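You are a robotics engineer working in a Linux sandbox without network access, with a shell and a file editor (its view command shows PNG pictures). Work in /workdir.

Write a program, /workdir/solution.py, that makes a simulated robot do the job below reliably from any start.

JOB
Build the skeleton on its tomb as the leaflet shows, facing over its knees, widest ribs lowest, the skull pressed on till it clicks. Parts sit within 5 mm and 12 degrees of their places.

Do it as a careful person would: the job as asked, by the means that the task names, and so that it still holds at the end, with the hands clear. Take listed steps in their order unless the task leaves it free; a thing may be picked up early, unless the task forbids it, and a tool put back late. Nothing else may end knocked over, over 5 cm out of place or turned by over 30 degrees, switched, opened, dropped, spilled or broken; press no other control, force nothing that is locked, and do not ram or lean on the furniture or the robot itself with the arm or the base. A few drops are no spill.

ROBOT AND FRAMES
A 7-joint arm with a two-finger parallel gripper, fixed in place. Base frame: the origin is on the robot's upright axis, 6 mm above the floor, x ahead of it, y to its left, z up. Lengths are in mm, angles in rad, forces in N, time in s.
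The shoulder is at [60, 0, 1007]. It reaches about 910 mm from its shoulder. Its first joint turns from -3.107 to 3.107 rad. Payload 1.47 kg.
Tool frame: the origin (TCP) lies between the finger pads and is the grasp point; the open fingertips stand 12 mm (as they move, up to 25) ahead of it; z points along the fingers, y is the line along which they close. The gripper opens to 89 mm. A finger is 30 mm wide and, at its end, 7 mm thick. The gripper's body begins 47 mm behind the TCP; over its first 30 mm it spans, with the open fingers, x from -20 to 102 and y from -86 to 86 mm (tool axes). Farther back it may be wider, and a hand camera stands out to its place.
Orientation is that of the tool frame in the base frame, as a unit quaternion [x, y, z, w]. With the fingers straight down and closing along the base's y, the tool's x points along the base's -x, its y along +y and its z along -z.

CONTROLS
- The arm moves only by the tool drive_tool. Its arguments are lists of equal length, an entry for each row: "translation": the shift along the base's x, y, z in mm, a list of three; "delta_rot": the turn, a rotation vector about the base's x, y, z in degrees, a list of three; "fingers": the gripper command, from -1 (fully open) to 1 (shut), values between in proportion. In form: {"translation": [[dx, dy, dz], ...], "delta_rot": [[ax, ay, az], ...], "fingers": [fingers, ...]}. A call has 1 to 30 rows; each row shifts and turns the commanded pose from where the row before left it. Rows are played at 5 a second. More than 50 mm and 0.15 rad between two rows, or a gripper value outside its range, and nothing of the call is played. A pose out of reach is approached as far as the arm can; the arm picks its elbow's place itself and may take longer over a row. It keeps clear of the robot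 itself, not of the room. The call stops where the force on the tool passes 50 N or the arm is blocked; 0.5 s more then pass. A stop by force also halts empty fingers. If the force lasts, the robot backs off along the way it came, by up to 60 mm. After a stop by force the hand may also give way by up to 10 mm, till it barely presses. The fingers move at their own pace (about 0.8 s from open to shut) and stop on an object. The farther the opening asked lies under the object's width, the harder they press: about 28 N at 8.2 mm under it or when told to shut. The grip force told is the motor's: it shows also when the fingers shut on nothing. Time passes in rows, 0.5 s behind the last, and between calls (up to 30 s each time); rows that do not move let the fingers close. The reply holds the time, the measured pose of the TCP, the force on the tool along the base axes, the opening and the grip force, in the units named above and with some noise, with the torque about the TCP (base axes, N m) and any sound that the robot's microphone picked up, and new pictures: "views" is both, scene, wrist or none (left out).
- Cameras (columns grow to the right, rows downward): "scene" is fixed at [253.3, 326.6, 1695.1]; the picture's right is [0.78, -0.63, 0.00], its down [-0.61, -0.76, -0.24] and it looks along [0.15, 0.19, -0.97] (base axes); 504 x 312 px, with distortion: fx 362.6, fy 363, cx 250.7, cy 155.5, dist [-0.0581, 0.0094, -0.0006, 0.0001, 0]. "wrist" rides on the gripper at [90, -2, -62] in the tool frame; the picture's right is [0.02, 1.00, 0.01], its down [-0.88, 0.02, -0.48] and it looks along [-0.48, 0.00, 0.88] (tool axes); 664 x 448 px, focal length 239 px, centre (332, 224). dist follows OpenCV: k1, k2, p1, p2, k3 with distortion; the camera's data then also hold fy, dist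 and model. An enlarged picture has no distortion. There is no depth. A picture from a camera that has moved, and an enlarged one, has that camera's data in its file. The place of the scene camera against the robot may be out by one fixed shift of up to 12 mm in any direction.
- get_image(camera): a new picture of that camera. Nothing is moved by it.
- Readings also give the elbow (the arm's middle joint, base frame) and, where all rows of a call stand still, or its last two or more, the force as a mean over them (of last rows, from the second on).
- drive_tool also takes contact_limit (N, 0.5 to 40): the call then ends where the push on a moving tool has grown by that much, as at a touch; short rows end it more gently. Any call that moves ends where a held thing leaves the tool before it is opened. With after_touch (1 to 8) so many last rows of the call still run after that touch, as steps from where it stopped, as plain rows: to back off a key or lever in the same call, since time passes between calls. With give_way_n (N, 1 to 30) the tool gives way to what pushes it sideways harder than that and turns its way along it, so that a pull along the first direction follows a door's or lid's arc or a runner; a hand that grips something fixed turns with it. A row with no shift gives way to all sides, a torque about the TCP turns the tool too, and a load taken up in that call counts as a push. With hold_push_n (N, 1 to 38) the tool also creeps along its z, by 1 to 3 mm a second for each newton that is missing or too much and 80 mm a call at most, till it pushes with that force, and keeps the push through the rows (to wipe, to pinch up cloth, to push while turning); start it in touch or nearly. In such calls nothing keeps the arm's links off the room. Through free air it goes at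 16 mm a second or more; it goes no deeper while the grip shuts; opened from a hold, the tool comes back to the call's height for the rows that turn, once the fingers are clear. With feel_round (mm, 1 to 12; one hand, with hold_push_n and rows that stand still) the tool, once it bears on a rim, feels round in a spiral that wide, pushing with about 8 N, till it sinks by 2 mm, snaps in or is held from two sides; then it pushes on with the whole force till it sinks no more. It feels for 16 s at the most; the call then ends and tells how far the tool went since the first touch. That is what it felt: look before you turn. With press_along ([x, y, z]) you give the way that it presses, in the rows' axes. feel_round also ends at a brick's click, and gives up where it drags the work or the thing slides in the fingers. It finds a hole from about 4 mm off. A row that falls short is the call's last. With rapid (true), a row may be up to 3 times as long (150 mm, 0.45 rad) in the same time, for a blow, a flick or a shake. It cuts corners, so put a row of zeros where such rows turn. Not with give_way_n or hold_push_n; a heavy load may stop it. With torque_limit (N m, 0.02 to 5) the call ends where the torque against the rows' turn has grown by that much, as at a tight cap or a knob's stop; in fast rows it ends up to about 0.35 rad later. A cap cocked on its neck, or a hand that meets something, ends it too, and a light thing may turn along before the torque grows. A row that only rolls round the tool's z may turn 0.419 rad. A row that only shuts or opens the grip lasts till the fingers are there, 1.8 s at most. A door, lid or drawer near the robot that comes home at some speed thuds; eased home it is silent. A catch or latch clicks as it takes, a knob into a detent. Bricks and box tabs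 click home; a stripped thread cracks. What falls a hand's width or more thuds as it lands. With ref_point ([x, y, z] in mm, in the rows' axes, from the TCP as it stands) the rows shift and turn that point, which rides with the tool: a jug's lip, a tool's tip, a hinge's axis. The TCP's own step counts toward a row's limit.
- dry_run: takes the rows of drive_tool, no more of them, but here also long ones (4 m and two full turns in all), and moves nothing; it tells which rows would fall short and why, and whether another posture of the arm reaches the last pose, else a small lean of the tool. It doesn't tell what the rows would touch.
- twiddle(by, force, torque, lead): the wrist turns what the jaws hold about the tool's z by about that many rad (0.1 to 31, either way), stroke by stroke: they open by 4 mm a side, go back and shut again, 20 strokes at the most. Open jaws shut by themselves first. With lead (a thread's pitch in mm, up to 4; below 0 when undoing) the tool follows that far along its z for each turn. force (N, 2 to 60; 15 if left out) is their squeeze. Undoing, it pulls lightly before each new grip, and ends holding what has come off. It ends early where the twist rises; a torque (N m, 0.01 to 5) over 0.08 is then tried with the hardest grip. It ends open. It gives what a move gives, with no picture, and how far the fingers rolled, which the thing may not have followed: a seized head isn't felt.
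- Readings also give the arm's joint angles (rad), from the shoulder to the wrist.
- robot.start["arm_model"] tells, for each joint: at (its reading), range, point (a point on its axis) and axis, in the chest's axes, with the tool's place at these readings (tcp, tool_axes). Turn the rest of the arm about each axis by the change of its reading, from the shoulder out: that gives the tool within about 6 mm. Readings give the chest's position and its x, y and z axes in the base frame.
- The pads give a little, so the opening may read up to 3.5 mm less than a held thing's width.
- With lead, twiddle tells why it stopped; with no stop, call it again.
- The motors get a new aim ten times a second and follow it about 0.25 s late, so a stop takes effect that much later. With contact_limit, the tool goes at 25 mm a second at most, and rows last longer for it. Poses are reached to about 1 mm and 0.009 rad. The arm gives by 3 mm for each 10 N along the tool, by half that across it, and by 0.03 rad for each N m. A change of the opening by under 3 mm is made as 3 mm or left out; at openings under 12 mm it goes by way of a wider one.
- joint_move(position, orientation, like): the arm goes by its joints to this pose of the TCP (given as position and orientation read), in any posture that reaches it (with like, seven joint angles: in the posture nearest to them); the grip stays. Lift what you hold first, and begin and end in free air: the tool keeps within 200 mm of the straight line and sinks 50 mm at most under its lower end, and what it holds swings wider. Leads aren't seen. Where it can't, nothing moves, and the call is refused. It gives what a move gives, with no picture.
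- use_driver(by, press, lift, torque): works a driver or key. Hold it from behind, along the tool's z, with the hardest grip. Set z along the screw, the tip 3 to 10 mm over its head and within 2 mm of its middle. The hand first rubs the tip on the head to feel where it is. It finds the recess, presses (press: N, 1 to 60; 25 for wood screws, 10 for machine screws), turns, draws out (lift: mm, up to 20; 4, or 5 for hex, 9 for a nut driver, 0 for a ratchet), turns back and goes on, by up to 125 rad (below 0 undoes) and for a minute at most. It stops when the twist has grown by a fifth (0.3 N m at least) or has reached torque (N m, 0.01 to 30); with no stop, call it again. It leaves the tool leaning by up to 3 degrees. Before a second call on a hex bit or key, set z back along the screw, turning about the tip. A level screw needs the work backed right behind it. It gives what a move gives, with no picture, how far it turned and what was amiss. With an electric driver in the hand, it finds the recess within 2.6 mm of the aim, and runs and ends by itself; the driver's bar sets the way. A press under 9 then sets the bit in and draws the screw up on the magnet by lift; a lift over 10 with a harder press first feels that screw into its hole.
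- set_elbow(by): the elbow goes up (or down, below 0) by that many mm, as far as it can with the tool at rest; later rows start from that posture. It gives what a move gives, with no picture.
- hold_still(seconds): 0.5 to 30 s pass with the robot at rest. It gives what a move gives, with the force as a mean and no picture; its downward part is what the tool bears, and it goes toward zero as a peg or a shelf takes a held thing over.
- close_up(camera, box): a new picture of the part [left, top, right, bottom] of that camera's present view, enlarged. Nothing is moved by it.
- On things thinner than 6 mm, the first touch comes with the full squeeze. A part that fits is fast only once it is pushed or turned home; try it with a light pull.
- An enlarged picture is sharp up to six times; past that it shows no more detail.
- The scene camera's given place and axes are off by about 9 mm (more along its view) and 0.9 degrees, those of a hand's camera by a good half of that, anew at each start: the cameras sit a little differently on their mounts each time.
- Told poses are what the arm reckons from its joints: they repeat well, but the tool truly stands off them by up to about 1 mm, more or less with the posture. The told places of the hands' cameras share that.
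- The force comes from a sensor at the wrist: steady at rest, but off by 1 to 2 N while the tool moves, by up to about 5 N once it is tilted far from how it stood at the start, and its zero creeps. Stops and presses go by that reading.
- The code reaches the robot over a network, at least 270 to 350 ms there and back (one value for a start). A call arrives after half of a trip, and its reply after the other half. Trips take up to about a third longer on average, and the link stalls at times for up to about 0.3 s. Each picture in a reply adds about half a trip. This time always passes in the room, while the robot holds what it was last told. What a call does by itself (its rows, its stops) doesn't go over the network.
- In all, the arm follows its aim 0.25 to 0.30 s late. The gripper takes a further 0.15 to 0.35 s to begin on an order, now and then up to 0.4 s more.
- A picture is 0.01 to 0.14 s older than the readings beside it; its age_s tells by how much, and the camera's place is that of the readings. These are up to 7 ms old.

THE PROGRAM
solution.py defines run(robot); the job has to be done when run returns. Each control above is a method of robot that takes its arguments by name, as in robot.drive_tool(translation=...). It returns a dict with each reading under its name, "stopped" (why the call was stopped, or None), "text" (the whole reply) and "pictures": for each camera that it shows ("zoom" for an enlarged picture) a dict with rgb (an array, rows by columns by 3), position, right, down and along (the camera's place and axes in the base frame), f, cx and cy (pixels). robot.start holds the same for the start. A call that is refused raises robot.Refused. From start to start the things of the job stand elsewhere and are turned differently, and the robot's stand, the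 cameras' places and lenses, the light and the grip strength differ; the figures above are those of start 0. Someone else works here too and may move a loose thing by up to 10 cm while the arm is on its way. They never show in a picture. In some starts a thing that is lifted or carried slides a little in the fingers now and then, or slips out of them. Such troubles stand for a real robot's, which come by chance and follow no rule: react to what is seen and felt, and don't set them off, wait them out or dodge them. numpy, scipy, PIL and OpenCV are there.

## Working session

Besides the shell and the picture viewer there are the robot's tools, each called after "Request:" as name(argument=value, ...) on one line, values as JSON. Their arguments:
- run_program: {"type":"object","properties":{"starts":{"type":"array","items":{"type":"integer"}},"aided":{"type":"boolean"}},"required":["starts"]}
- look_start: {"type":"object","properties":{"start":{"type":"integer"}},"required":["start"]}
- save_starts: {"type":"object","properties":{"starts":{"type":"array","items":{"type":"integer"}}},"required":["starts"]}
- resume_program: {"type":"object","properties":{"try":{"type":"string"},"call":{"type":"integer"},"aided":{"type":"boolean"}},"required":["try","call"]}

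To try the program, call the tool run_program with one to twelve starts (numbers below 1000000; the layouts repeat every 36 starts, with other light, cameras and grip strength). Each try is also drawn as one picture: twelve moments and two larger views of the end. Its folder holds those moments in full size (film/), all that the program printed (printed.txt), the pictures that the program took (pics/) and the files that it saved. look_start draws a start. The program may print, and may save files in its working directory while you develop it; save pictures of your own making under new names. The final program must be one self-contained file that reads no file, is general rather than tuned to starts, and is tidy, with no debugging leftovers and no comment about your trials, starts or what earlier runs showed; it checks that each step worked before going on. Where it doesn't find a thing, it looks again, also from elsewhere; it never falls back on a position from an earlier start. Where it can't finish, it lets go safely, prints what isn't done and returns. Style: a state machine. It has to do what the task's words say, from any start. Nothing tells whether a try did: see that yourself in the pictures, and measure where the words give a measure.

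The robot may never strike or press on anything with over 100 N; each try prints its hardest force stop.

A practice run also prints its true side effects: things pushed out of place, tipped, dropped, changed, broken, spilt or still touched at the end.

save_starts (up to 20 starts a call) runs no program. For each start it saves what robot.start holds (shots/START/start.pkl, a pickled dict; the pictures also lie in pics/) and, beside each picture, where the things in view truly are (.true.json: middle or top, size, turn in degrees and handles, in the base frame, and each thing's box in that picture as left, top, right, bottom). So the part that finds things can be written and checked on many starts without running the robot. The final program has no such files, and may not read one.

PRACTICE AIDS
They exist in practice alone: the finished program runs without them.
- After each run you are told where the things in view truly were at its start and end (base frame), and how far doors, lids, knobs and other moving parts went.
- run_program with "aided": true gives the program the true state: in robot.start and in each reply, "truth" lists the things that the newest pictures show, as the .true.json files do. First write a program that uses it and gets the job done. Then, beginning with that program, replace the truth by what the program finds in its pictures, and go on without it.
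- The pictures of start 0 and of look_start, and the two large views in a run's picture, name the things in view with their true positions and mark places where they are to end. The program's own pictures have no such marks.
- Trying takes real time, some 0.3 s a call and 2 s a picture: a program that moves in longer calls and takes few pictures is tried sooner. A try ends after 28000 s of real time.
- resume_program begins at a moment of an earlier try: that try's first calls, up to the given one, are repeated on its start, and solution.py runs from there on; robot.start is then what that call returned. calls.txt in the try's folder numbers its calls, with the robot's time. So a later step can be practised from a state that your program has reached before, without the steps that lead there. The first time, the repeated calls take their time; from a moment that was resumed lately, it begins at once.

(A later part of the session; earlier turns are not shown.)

```bash
cd /workdir && cat src/70_builder.py && cat dev/q8.py && cat dev/p3.py && cat mk.sh
```

```text
# ---------------------------------------------------------------- the state machine

class State(Enum):
    SURVEY = auto()
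    MOVE_TOMB = auto()
    CHOOSE = auto()
    NUDGE = auto()
    APPROACH = auto()
    GRIP = auto()
    CARRY = auto()
    AIM = auto()
    ADAPT = auto()
    SET_DOWN = auto()
    LEAVE = auto()
    INSERT = auto()
    RELEASE = auto()
    PRESS = auto()
    INSPECT = auto()
    RECOVER = auto()
    GIVE_UP = auto()
    DONE = auto()


class Builder:
    """Each state has a method of its name, which does its work, checks it and gives the next state."""

    PATIENCE = 15  # setbacks in one step before the job is given up
    TRIES = 5      # to place a bone before it is put down and taken anew

    def __init__(self, robot):
        overhead = camera_pose(robot.start["pictures"]["scene"])
        level = robot.start["chest position"][2] - 270.0
        self.scene = Scene(apply(overhead, (0, 0, (level - overhead[2, 3]) / overhead[2, 2])))
        self.arm = Arm(robot, self.scene)
        self.surveyor = Surveyor(self.arm, self.scene)
        self.plan = None
        self.failed_grips = []
        self.setbacks = Counter()
        self.tries = self.tomb_moves = self.nudges = self.misses = 0
        self.dice = np.random.default_rng(0)

    def run(self):
        state = State.SURVEY
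        while state is not State.DONE:
            if self.setbacks[self.step] >= self.PATIENCE:
                state = State.GIVE_UP
            try:
                state = getattr(self, state.name.lower())()
            except Exception as setback:  # whatever went wrong, the hand has to let go and get clear
                print(f"{state.name}: {setback}")
                self.setbacks[self.step] += 1
                state = State.DONE if state is State.GIVE_UP else State.RECOVER

    # ---- the states

    def survey(self):
        self.surveyor.survey()
        scene = self.scene
        cramped = flat_gap(flat_tree(scene.fixtures()), scene.leg_room()) < 4 and self.tomb_moves < 3
        far = self.arm.model.reach(scene.tomb.point(POST)) > EASY_REACH and not self.tomb_moves
        return State.MOVE_TOMB if (cramped or far) and self.step <= step_of(PELVIS) else State.CHOOSE

    def move_tomb(self):
        """Take most of the tomb's weight by its post and slide it to where it can be worked on."""
        arm, scene = self.arm, self.scene
        move = Planner(arm, scene, scene.tomb, *scene.placed).tomb_move()
        if move is None:
            return State.CHOOSE
        hold = inv(scene.tomb.pose) @ move[0]
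        arm.set_opening(30)
        arm.travel(raised(move[0], HOVER))
        self.measure_box(scene.tomb, [arm.look(scene.tomb.skin())])
        if arm.creep(scene.tomb.pose @ hold, stride=5) > 3:
            raise Setback("the fingers met something on their way to the post")
        arm.unloaded, height = arm.force, arm.aim[2, 3]
        arm.move_fingers(0)
        while arm.push[2] > -12 and arm.tool[2, 3] < height + 1.5 and arm.aim[2, 3] < height + 20:
            arm.drive(raised(arm.aim, 1.5))
        lift = arm.aim[2, 3] - height
        arm.drive(raised(move[1], lift), stride=3)
        arm.drive(move[1], stride=1.5)
        arm.move_fingers(30)
        scene.tomb.pose = move[1] @ inv(hold)
        self.tomb_moves += 1
        arm.drive(raised(arm.aim, HOVER), stride=10)
        return State.SURVEY

    def choose(self):
        """Plan the next move: clear the legs' room, else do the next step, else make its bone easier to take."""
        if step_of(SKULL) in self.scene.placed and not self.arm.clicked:
            return State.PRESS
        if self.step == len(STEPS):
            return State.INSPECT
        if not self.candidates():
            self.setbacks[self.step] += 2.5
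            self.misses += 1
            if self.misses % 2 == 0:  # it may lie where another bone is thought to be
                self.scene.loose = []
            raise Setback(f"no {STEPS[self.step][0].name} is found")
        self.plan = (cheapest(self.plan_aside(bone) for bone in self.scene.loose if self.hinders_legs(bone))
                     or self.plan_step() or cheapest(self.plan_aside(bone) for bone in self.candidates()))
        return State.APPROACH if self.plan else State.NUDGE

    def nudge(self):
        """Move a bone that cannot be gripped with the shut fingers: drag it, pressing on its top, or push it."""
        arm = self.arm
        bone, on_top, start, end, swivel = self.plan_nudge()
        arm.set_opening(0)
        arm.travel(lifted_off(start)[-1], swivel)
        self.scene.loose.remove(bone)
        if arm.creep(lifted_off(start)[0], stride=5) < 3:
            if not arm.drive(raised(start, -6 * on_top), stride=1, contact_limit=3):
                arm.drive(raised(arm.aim, -1.5 if on_top else 1.5))
            arm.drive(pose((end - start)[:3, 3]) @ arm.aim, stride=4, contact_limit=5)
        arm.drive(*lifted_off(arm.aim)[::3], stride=10)
        self.setbacks[self.step] += 0.7
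        return State.SURVEY

    def approach(self):
        """Go over the bone and see that it is still as it was planned for."""
        arm, plan, bone = self.arm, self.plan, self.plan.bone
        self.failed_grips.append(plan.grip)
        arm.set_opening(plan.grip.opening)
        arm.travel(drawn_back(bone.pose @ plan.grip.tool, HOVER), plan.pick_swivel)
        self.scene.loose.remove(bone)
        plan.bone = self.measure_loose(bone)
        if alike(plan.bone.pose, bone.pose, 3, 5):
            return State.GRIP
        self.scene.loose.append(plan.bone)
        self.failed_grips.pop()
        self.setbacks[self.step] += 0.3
        return State.CHOOSE

    def grip(self):
        arm, grip, bone = self.arm, self.plan.grip, self.plan.bone
        tool = bone.pose @ grip.tool
        if not arm.drive(tool, stride=5, contact_limit=5):
            if distance(arm.tool, tool) > 2.5:
                raise Setback(f"the fingers met something on their way to the {bone.shape.name}")
            arm.drive(raised(arm.aim, 0.8))
        before, arm.unloaded = arm.tool, arm.force
        arm.move_fingers(0)
        if not -4.5 < arm.opening - grip.width < 2.5:
            raise Setback(f"the fingers did not close on the {bone.shape.name}")
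        if not self.scene.in_holder(bone):
            arm.drive(raised(arm.aim, 20), stride=5, still=0)
        elif not arm.draw_out():
            raise Setback(f"the {bone.shape.name} sticks in the holder")
        arm.held = bone.at(inv(before) @ bone.pose)
        arm.clicked &= bone.shape is not SKULL
        self.check_hold()
        self.tries = 0
        return State.CARRY

    def carry(self):
        arm, plan = self.arm, self.plan
        arm.travel(aiming(plan.goal.pose @ inv(arm.held.pose), plan.goal, plan.aside), plan.place_swivel)
        self.check_hold()
        return State.AIM

    def aim(self):
        """See how the bone sits in the fingers and, in the same picture, where its post or socket is."""
        arm, plan = self.arm, self.plan
        mouth = plan.goal.pose[:3, 3] + (0 if arm.held.shape.pegged else plan.goal.slide) * UP
        close = arm.look(np.r_[apply(arm.tool, arm.held.skin()), mouth + 12 * np.c_[circle(8), np.zeros(8)]], 5)
        held = self.measure_hold(close)
        if not alike(inv(arm.held.pose), plan.grip.tool, 3, 8):
            return State.ADAPT
        if not plan.goal.slide:
            return State.SET_DOWN
        plan.goal.pose = self.measure_seat(close, held) @ plan.goal.pose
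        return State.INSERT

    def adapt(self):
        """The bone has slid in the fingers: go on if it can still be placed like that."""
        plan = self.plan
        grip = replace(plan.grip, tool=inv(self.arm.held.pose))
        nearly = replace(plan.goal, pose=raised(plan.goal.pose, 3))
        cost, swivel, aside = Planner(self.arm, self.scene).placing(plan.bone, grip, nearly)
        self.tries += 1
        if cost == np.inf or self.tries > self.TRIES:
            raise Setback(f"the {plan.bone.shape.name} has slid too far in the fingers")
        self.plan = replace(plan, grip=grip, place_swivel=swivel, aside=aside)
        return State.CARRY

    def set_down(self):
        tool = self.plan.goal.pose @ inv(self.arm.held.pose)
        self.arm.drive(raised(tool, AIM_HEIGHT), stride=10)
        self.arm.creep(raised(tool, -0.5), stride=2)
        return State.LEAVE

    def leave(self):
        """Let go of a bone that is to be taken anew."""
        plan = self.plan
        self.open_and_withdraw()
        self.setbacks[self.step] += 0.7
        self.failed_grips = []
        if lean_of(plan.goal.pose) > 5 and not plan.bone.shape.pegged:
            return State.SURVEY
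        self.scene.loose.append(self.measure_loose(plan.bone.at(plan.goal.pose)))
        return State.CHOOSE

    def insert(self):
        """Lower the bone home, looking before and after it enters; back off if it does not go."""
        arm, goal, kind = self.arm, self.plan.goal, self.plan.bone.shape
        seat = goal.pose @ inv(arm.held.pose)
        arm.drive(raised(seat, goal.slide + AIM_HEIGHT), stride=10, still=0)
        arm.settle(raised(seat, goal.slide + 6))
        arm.settle(raised(seat, goal.slide + 2.5))
        home = (self.lined_up(1.6) and arm.creep(raised(seat, goal.slide - 7), stride=1.2) < 3
                and self.lined_up(2.5) and arm.creep(raised(seat, -0.5), stride=4) < (6 if kind is SKULL else 4))
        self.check_hold()
        if home:
            return State.LEAVE if goal.step is None else State.RELEASE
        arm.drive(raised(seat, goal.slide + AIM_HEIGHT), stride=6)
        arm.drive(aiming(seat, goal, self.plan.aside), stride=10, still=3)
        self.check_hold()
        self.tries += 1
        if self.tries > self.TRIES:
            raise Setback(f"the {kind.name} does not go home")
        return State.AIM

    def release(self):
        arm, scene, step = self.arm, self.scene, self.plan.goal.step
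        self.open_and_withdraw()
        place = scene.place(step)
        seen = fit(place, [arm.look(place.skin())], (0.5, 0.5, 1, 1.5, 1.5, 4, 0), 4.0, scene.points(clutter=False))
        if seen.score < 0.35:
            raise Setback(f"the {place.shape.name} is not seen in its place")
        scene.note_placed(step, seen)
        self.failed_grips = []
        return State.CHOOSE

    def press(self):
        """Press on the skull with shut fingers, ever harder and giving way sideways, till it clicks."""
        arm = self.arm
        crown = self.scene.place(step_of(SKULL)).point((0, 0, SKULL.skin()[:, 2].max()))
        tool = hand_pose(crown + tip_reach(0) * UP, arm.model.bearing(crown))
        arm.set_opening(0)
        arm.travel(raised(tool, 25))
        arm.unloaded = arm.force
        arm.creep(tool, stride=3)
        for _ in range(30):
            clicked = arm.clicked
            if arm.push[2] > 44 or not arm.ease(-2.5) or clicked:
                break
        arm.drive(raised(tool, 35), stride=6)
        if not arm.clicked:
            raise Setback("the skull did not click")
        return State.CHOOSE

    def inspect(self):
        """Look at the skeleton from three sides. The stack is right if its top is."""
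        scene = self.scene
        steps = [step for step, (kind, _) in enumerate(STEPS) if kind in (LEG, SHOULDERS, SKULL, ARM)]
        views = self.surveyor.observe(np.vstack([scene.place(step).skin() for step in steps]), 3,
                                      without=(scene.tomb, *scene.placed))
        self.measure_box(scene.tomb, views)
        for step in steps:
            place, seen = scene.place(step), self.surveyor.see_place(step, views)
            if seen.score < 0.35 or not alike(seen.pose, place.pose, 4.5, 11):
                del scene.placed[step]
                self.setbacks[step] += 2
                raise Setback(f"the {place.shape.name} is not seen in its place")
        print("All bones are on the tomb and the skull has clicked.")
        return State.DONE

    def recover(self):
        """Let go and look anew, also for a skull that is not fast."""
        if not self.arm.clicked:
            self.scene.placed.pop(step_of(SKULL), None)
        self.let_go()
        return State.SURVEY

    def give_up(self):
        undone = [kind.name for step, (kind, _) in enumerate(STEPS) if step not in self.scene.placed]
        print("Not done:", ", ".join(undone + ["the skull's click"] * (not self.arm.clicked)) or "the last check")
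        self.let_go()
        return State.DONE

    # ---- what to do next

    @property
    def step(self):
        return self.scene.step

    def candidates(self):
        return [bone for bone in self.scene.loose if bone.shape is STEPS[self.step][0]]

    def goals(self, step):
        """Where to let go of a step's bone: on its seat or, where the hand cannot get that far, low on the post."""
        scene, place = self.scene, self.scene.place(step)
        if place.shape is ARM:
            place.pose = scene.built(step_of(SHOULDERS)).pose @ inv(scene.place(step_of(SHOULDERS)).pose) @ place.pose
        slide = PEG_LENGTH * place.scale if place.shape.pegged else scene.tomb.point(POST)[2] - place.position[2]
        toll = 0.03 if place.shape is VERTEBRA else 0.3
        return [Goal(raised(place.pose, short) @ turn("z", yaw), step, slide - short, toll * short)
                for yaw in place.shape.symmetries for short in np.arange(0, max(slide - 58, 1), 14)]

    def plan_step(self):
        """The best plan for the next step. Of a pair of limbs, the first leaves the other the side that suits it."""
        arm, scene, kind, bones = self.arm, self.scene, STEPS[self.step][0], self.candidates()
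        sides, plans = self.scene.open_steps(kind), []
        for bone, step in itertools.product(bones, sides):
            plan = Planner(arm, scene, bone).plan(bone, self.goals(step), self.failed_grips)
            if plan and len(bones) == len(sides) == 2:
                sequel = Planner(arm, scene, *bones).plan(bones[bone is bones[0]], self.goals(sum(sides) - step))
                plan.cost += sequel.cost if sequel else 30
            plans.append(plan)
        return cheapest(plans)

    def hinders_legs(self, bone):
        """Whether a bone lies where a leg goes, or would be shut in by it."""
        room = self.scene.leg_room()
        gap = flat_gap(flat_tree(bone.skin()), room)
        if gap > 50 or bone.shape is LEG or self.scene.in_holder(bone):
            return False
        with_legs = Planner(self.arm, self.scene, bone, reserved=room)
        return gap < 6 or not with_legs.plan(bone, self.goals(step_of(bone.shape)))

    def plan_aside(self, bone):
        goals = [goal for step in self.scene.open_steps(bone.shape) for goal in self.goals(step)]
        return Planner(self.arm, self.scene, bone).plan_aside(bone, goals, self.failed_grips)

    def plan_nudge(self):
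        """Dragging is tried first and, for a bone that may roll, pushing every other time."""
        self.nudges += 1
        for bone in self.candidates():
            planner = Planner(self.arm, self.scene, bone)
            rolls = bone.shape in (SKULL, VERTEBRA) and lean_of(bone.pose) > 30
            for on_top in (False, True) if rolls and self.nudges % 2 else (True, False):
                if not self.scene.in_holder(bone) and (stroke := planner.nudge(bone, on_top, self.dice)):
                    return bone, on_top, *stroke, planner.posture(*stroke, lifted_off(stroke[0])[-1])[1]
        raise Setback(f"there is no way to take the {STEPS[self.step][0].name}")

    # ---- checks

    def holding(self):
        """Whether the fingers are still on the bone, and not shut or on the post."""
        return self.arm.held is not None and self.arm.opening > 0.62 * self.plan.grip.width

    def check_hold(self):
        if not self.holding():
            raise Setback(f"the {self.plan.bone.shape.name} is no longer in the fingers")

    def measure_loose(self, bone):
        """See exactly how a bone lies under the hand."""
        lean = 3 if lean_of(bone.pose) > 0.01 or bone.shape.pegged else 0
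        seen = fit(bone, [self.arm.look(bone.skin(), 15)], (4, 4, 0.1, lean, lean, 8, 0), 4.0,
                   self.scene.points(clutter=False))
        if seen.score < FOUND:
            raise Setback(f"the {bone.shape.name} is no longer as it was")
        return self.scene.as_gripped(seen)

    def measure_hold(self, view):
        """See how the bone sits in the fingers; it counts as slid or tipped only if that fits the picture better.
        How a limb is tipped is hard to see, so at first it is taken to be as it was gripped."""
        held, middle = self.arm.held, self.plan.grip.middle
        play = 0 if held.shape.pegged and self.tries < 2 else 2

        def fitted(offset, spread, reach):
            guess = held.at(view.tool @ pose(offset[:3]) @ turn_about(middle, offset[3:]) @ held.pose)
            return fit(guess, [view], spread, reach, axes=view.tool[:3, :3], pivot=apply(view.tool, middle))

        seen, dice = fitted(np.zeros(6), (0.4, 1, 0.4, 2, play, 4, 0), 2.0), np.random.default_rng(0)
        for count, (tips, far) in enumerate(itertools.product((False, True), np.linspace(0, 1.5, 70))):
            if count and seen.score > 0.8:
                break
            offset = dice.normal(size=6) * (4 * far, 1, 5 * far, 2.5, 22 * far * tips, 3) * (far > 0)
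            slid = fitted(offset, (3, 1, 3, 3, 8 if tips or play else 0, 5, 0), 4.0)
            if slid.score > seen.score + (0.1 if count else 0.05):
                seen = slid
        if seen.score < FOUND:
            raise Setback(f"the {seen.shape.name} is not seen well in the fingers")
        self.arm.held = seen.at(inv(view.tool) @ seen.pose)
        return seen

    def lined_up(self, within):
        """Whether the held bone is seen upright, with its hole or the tip of its peg on the goal's line."""
        self.check_hold()
        held = self.measure_hold(self.arm.look(apply(self.arm.tool, self.arm.held.skin())))
        entry = held.point((0, 0, -PEG_LENGTH * held.shape.pegged))
        return norm((entry - self.plan.goal.pose[:3, 3])[:2]) < within and lean_of(held.pose) < 10

    def measure_box(self, box, views, *held):
        """See where the tomb or the holder is now, unless it is hidden. Gives how it has moved."""
        others = np.vstack([self.scene.points(box, clutter=False)] + [bone.skin() for bone in held])
        if not in_sight(box, views, others):
            return np.eye(4)
        before, seen = box.pose, fit(box, views, (3, 3, 0, 0, 0, 2, 0), 3.0, others)
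        if seen.score < 0.4:
            raise Setback(f"the {'tomb' if box.shape is TOMB else 'holder'} is no longer where it was")
        box.pose = seen.pose
        return seen.pose @ inv(before)

    def measure_seat(self, close, held):
        """See where the tomb, holder or shoulder bone is that is to take the held bone. Gives how it has moved."""
        scene, step = self.scene, step_of(SHOULDERS)
        box = scene.holder if self.plan.goal.step is None else scene.tomb
        views, others = [close, self.arm.look(box.skin())], np.r_[scene.points(step, clutter=False), held.skin()]
        if held.shape is not ARM or box is scene.holder or not in_sight(scene.built(step), views, others):
            return self.measure_box(box, views, held)
        before = scene.built(step)
        seen = fit(before, views, (1, 1, 0.2, 0.3, 0.5, 2, 0), 3.0, others)
        if seen.score < 0.4:
            raise Setback("the shoulder bone is no longer where it was")
        scene.note_placed(step, seen)
        return seen.pose @ inv(before.pose)

    # ---- letting go

    def open_and_withdraw(self):
        self.arm.move_fingers(self.plan.grip.opening - 4)
        self.arm.held = None
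        self.arm.drive(drawn_back(self.arm.aim, self.plan.goal.retreat), stride=10, still=3)

    def let_go(self):
        """Get the hand clear, laying whatever it holds on a free part of the table."""
        arm = self.arm
        arm.drive(still=4)
        if arm.push[2] < 2.5:
            arm.unloaded = arm.force
        if self.holding() and arm.draw_out() and self.holding():
            bone = arm.held.at(hand_pose(arm.tool[:3, 3], arm.model.bearing(self.scene.middle), 10) @ arm.held.pose)
            tool = cheapest(Planner(arm, self.scene).free_goals(bone, [bone.pose])).pose @ inv(arm.held.pose)
            arm.travel(raised(tool, 40))
            arm.drive(raised(tool, -20), stride=3, contact_limit=3)
        arm.move_fingers(max(arm.opening + PLAY, 30))
        arm.held = None
        arm.drive(drawn_back(arm.aim, 40), stride=8)


def run(robot):
    Builder(robot).run()
from p3 import *
def rep(B,bone):
    S=B.scene;P=Planner(B.arm,S,bone);H=P.holder_goals(bone);F=B.goals(B.step)
    print('table',S.table,'scale',S.scale,'mount',B.arm.mount[:3,3],'z row',bone.pose[2])
    for g in P.free_goals(bone,better_attitudes(bone)):
        b=bone.at(g.pose);ok=[]
        for gr in grips(b,S.table):
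            if any(lean_of(h.pose@gr.tool@DOWN)<=STEEPEST and P.placing(b,gr,h)[0]<np.inf for h in H+F):
                t=b.pose@gr.tool;hv=drawn_back(t,HOVER)
                ok.append((round(lean_of(t@DOWN)),'OK' if P.taking(b,gr)[0]<np.inf else 'hit' if P.tightness(t,gr.opening)+P.tightness(hv,gr.opening)==np.inf else 'post' if P.posture(t,hv)[0]==np.inf else 'self'))
        print(g.pose[:2,3].round(),round(bearing_of(g.pose[:,2])),round(g.cost,1),dict(Counter(ok)),flush=True)
if sys.argv[1]=='a':
    B=restore('045_start73',int(sorted(glob.glob('../runs/045_start73/s0*.pkl'))[2][-8:-4]));rep(B,B.candidates()[0])
else: rep(*setup('leg',16,0))
# offline: recovery for fallen bones in real scenes
from t_n2 import *
RUNS=[r.split('/')[-1] for r in sorted(glob.glob('/workdir/runs/03[12]_*'))]
def scene(run,step):
    for f in sorted(glob.glob(f'/workdir/runs/{run}/s*.pkl')):
        if len(pickle.load(open(f,'rb'))['placed'])==step: return restore(run,int(f[-8:-4]))
C=dict(leg=(1,lambda r:turn('y',r.choice([90,-90]))),arm=(11,lambda r:(lambda q:turn('x',90*q)@turn('z',-4*q))(r.choice([1,-1]))),pel=(2,lambda r:turn('x',r.choice([0,90,180]))),
 verS=(4,lambda r:turn('x',90)@turn('z',r.random()*90)),ver=(4,lambda r:np.eye(4)),rib=(6,lambda r:np.eye(4)),sho=(8,lambda r:turn('x',r.choice([0,90]))),sku=(9,lambda r:turn('x',75)@turn('z',r.random()*360)))
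def setup(n,i,seed=0):
    rng=np.random.default_rng([i,seed,C[n][0]]);B=scene(RUNS[i],C[n][0])
    if not B or not B.candidates(): return None,None
    S=B.scene;bone=B.candidates()[0];P=Planner(B.arm,S,bone);E=P.everything.data;tree=flat_tree(np.r_[S.tomb.skin(),S.holder.skin()]);a,b=bone.position,S.place(C[n][0]).position;att=C[n][1](rng);cl=flat_tree(S.clutter)
    while True:
        p=a+(b-a)*min(1,rng.random()*2.5)+rng.normal(0,55,3);p[2]=S.table
        bone.pose=resting(bone,turn('z',rng.random()*360)@att,p)
        if flat_gap(tree,bone.skin())>2.2 and (8 if seed>=100 else 999)>P.gap_to(bone.skin())>2 and flat_gap(cl,bone.skin())>6 and S.edge_distance([p])[0]>5: return B,bone
if __name__=='__main__':
  for n in sys.argv[2:]:
    R=[];BAD=[]
    for i in range(len(RUNS)):
        B,bone=setup(n,i,int(sys.argv[1]))
        if not B: continue
        s0=bone.skin();r=chain(B,bone);R.append((i,r))
        if 'ok' not in r:
            im=field(B,bone);cv2.putText(im,f'{n} {i} {r}',(10,40),0,.8,(0,0,0),2);BAD.append(im)
            for p in s0: cv2.circle(im,(int(p[0]-B.scene.tomb.position[0]+350),int(350-p[1]+B.scene.tomb.position[1])),0,(255,0,255))
    print(n,sum('ok' in r for s,r in R),'/',len(R),' | '.join(f'{s}: {r}' for s,r in R if not r.startswith('ok')),flush=True)
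    for k,im in enumerate(BAD): cv2.imwrite(f'../tmp/bad_{n}{k}.png',im)
#!/bin/bash
# mk.sh [extra files]: build solution.py from src (+ dev extras)
cd /workdir; cat src/*.py "$@" > solution.py; python3 -m py_compile solution.py
```

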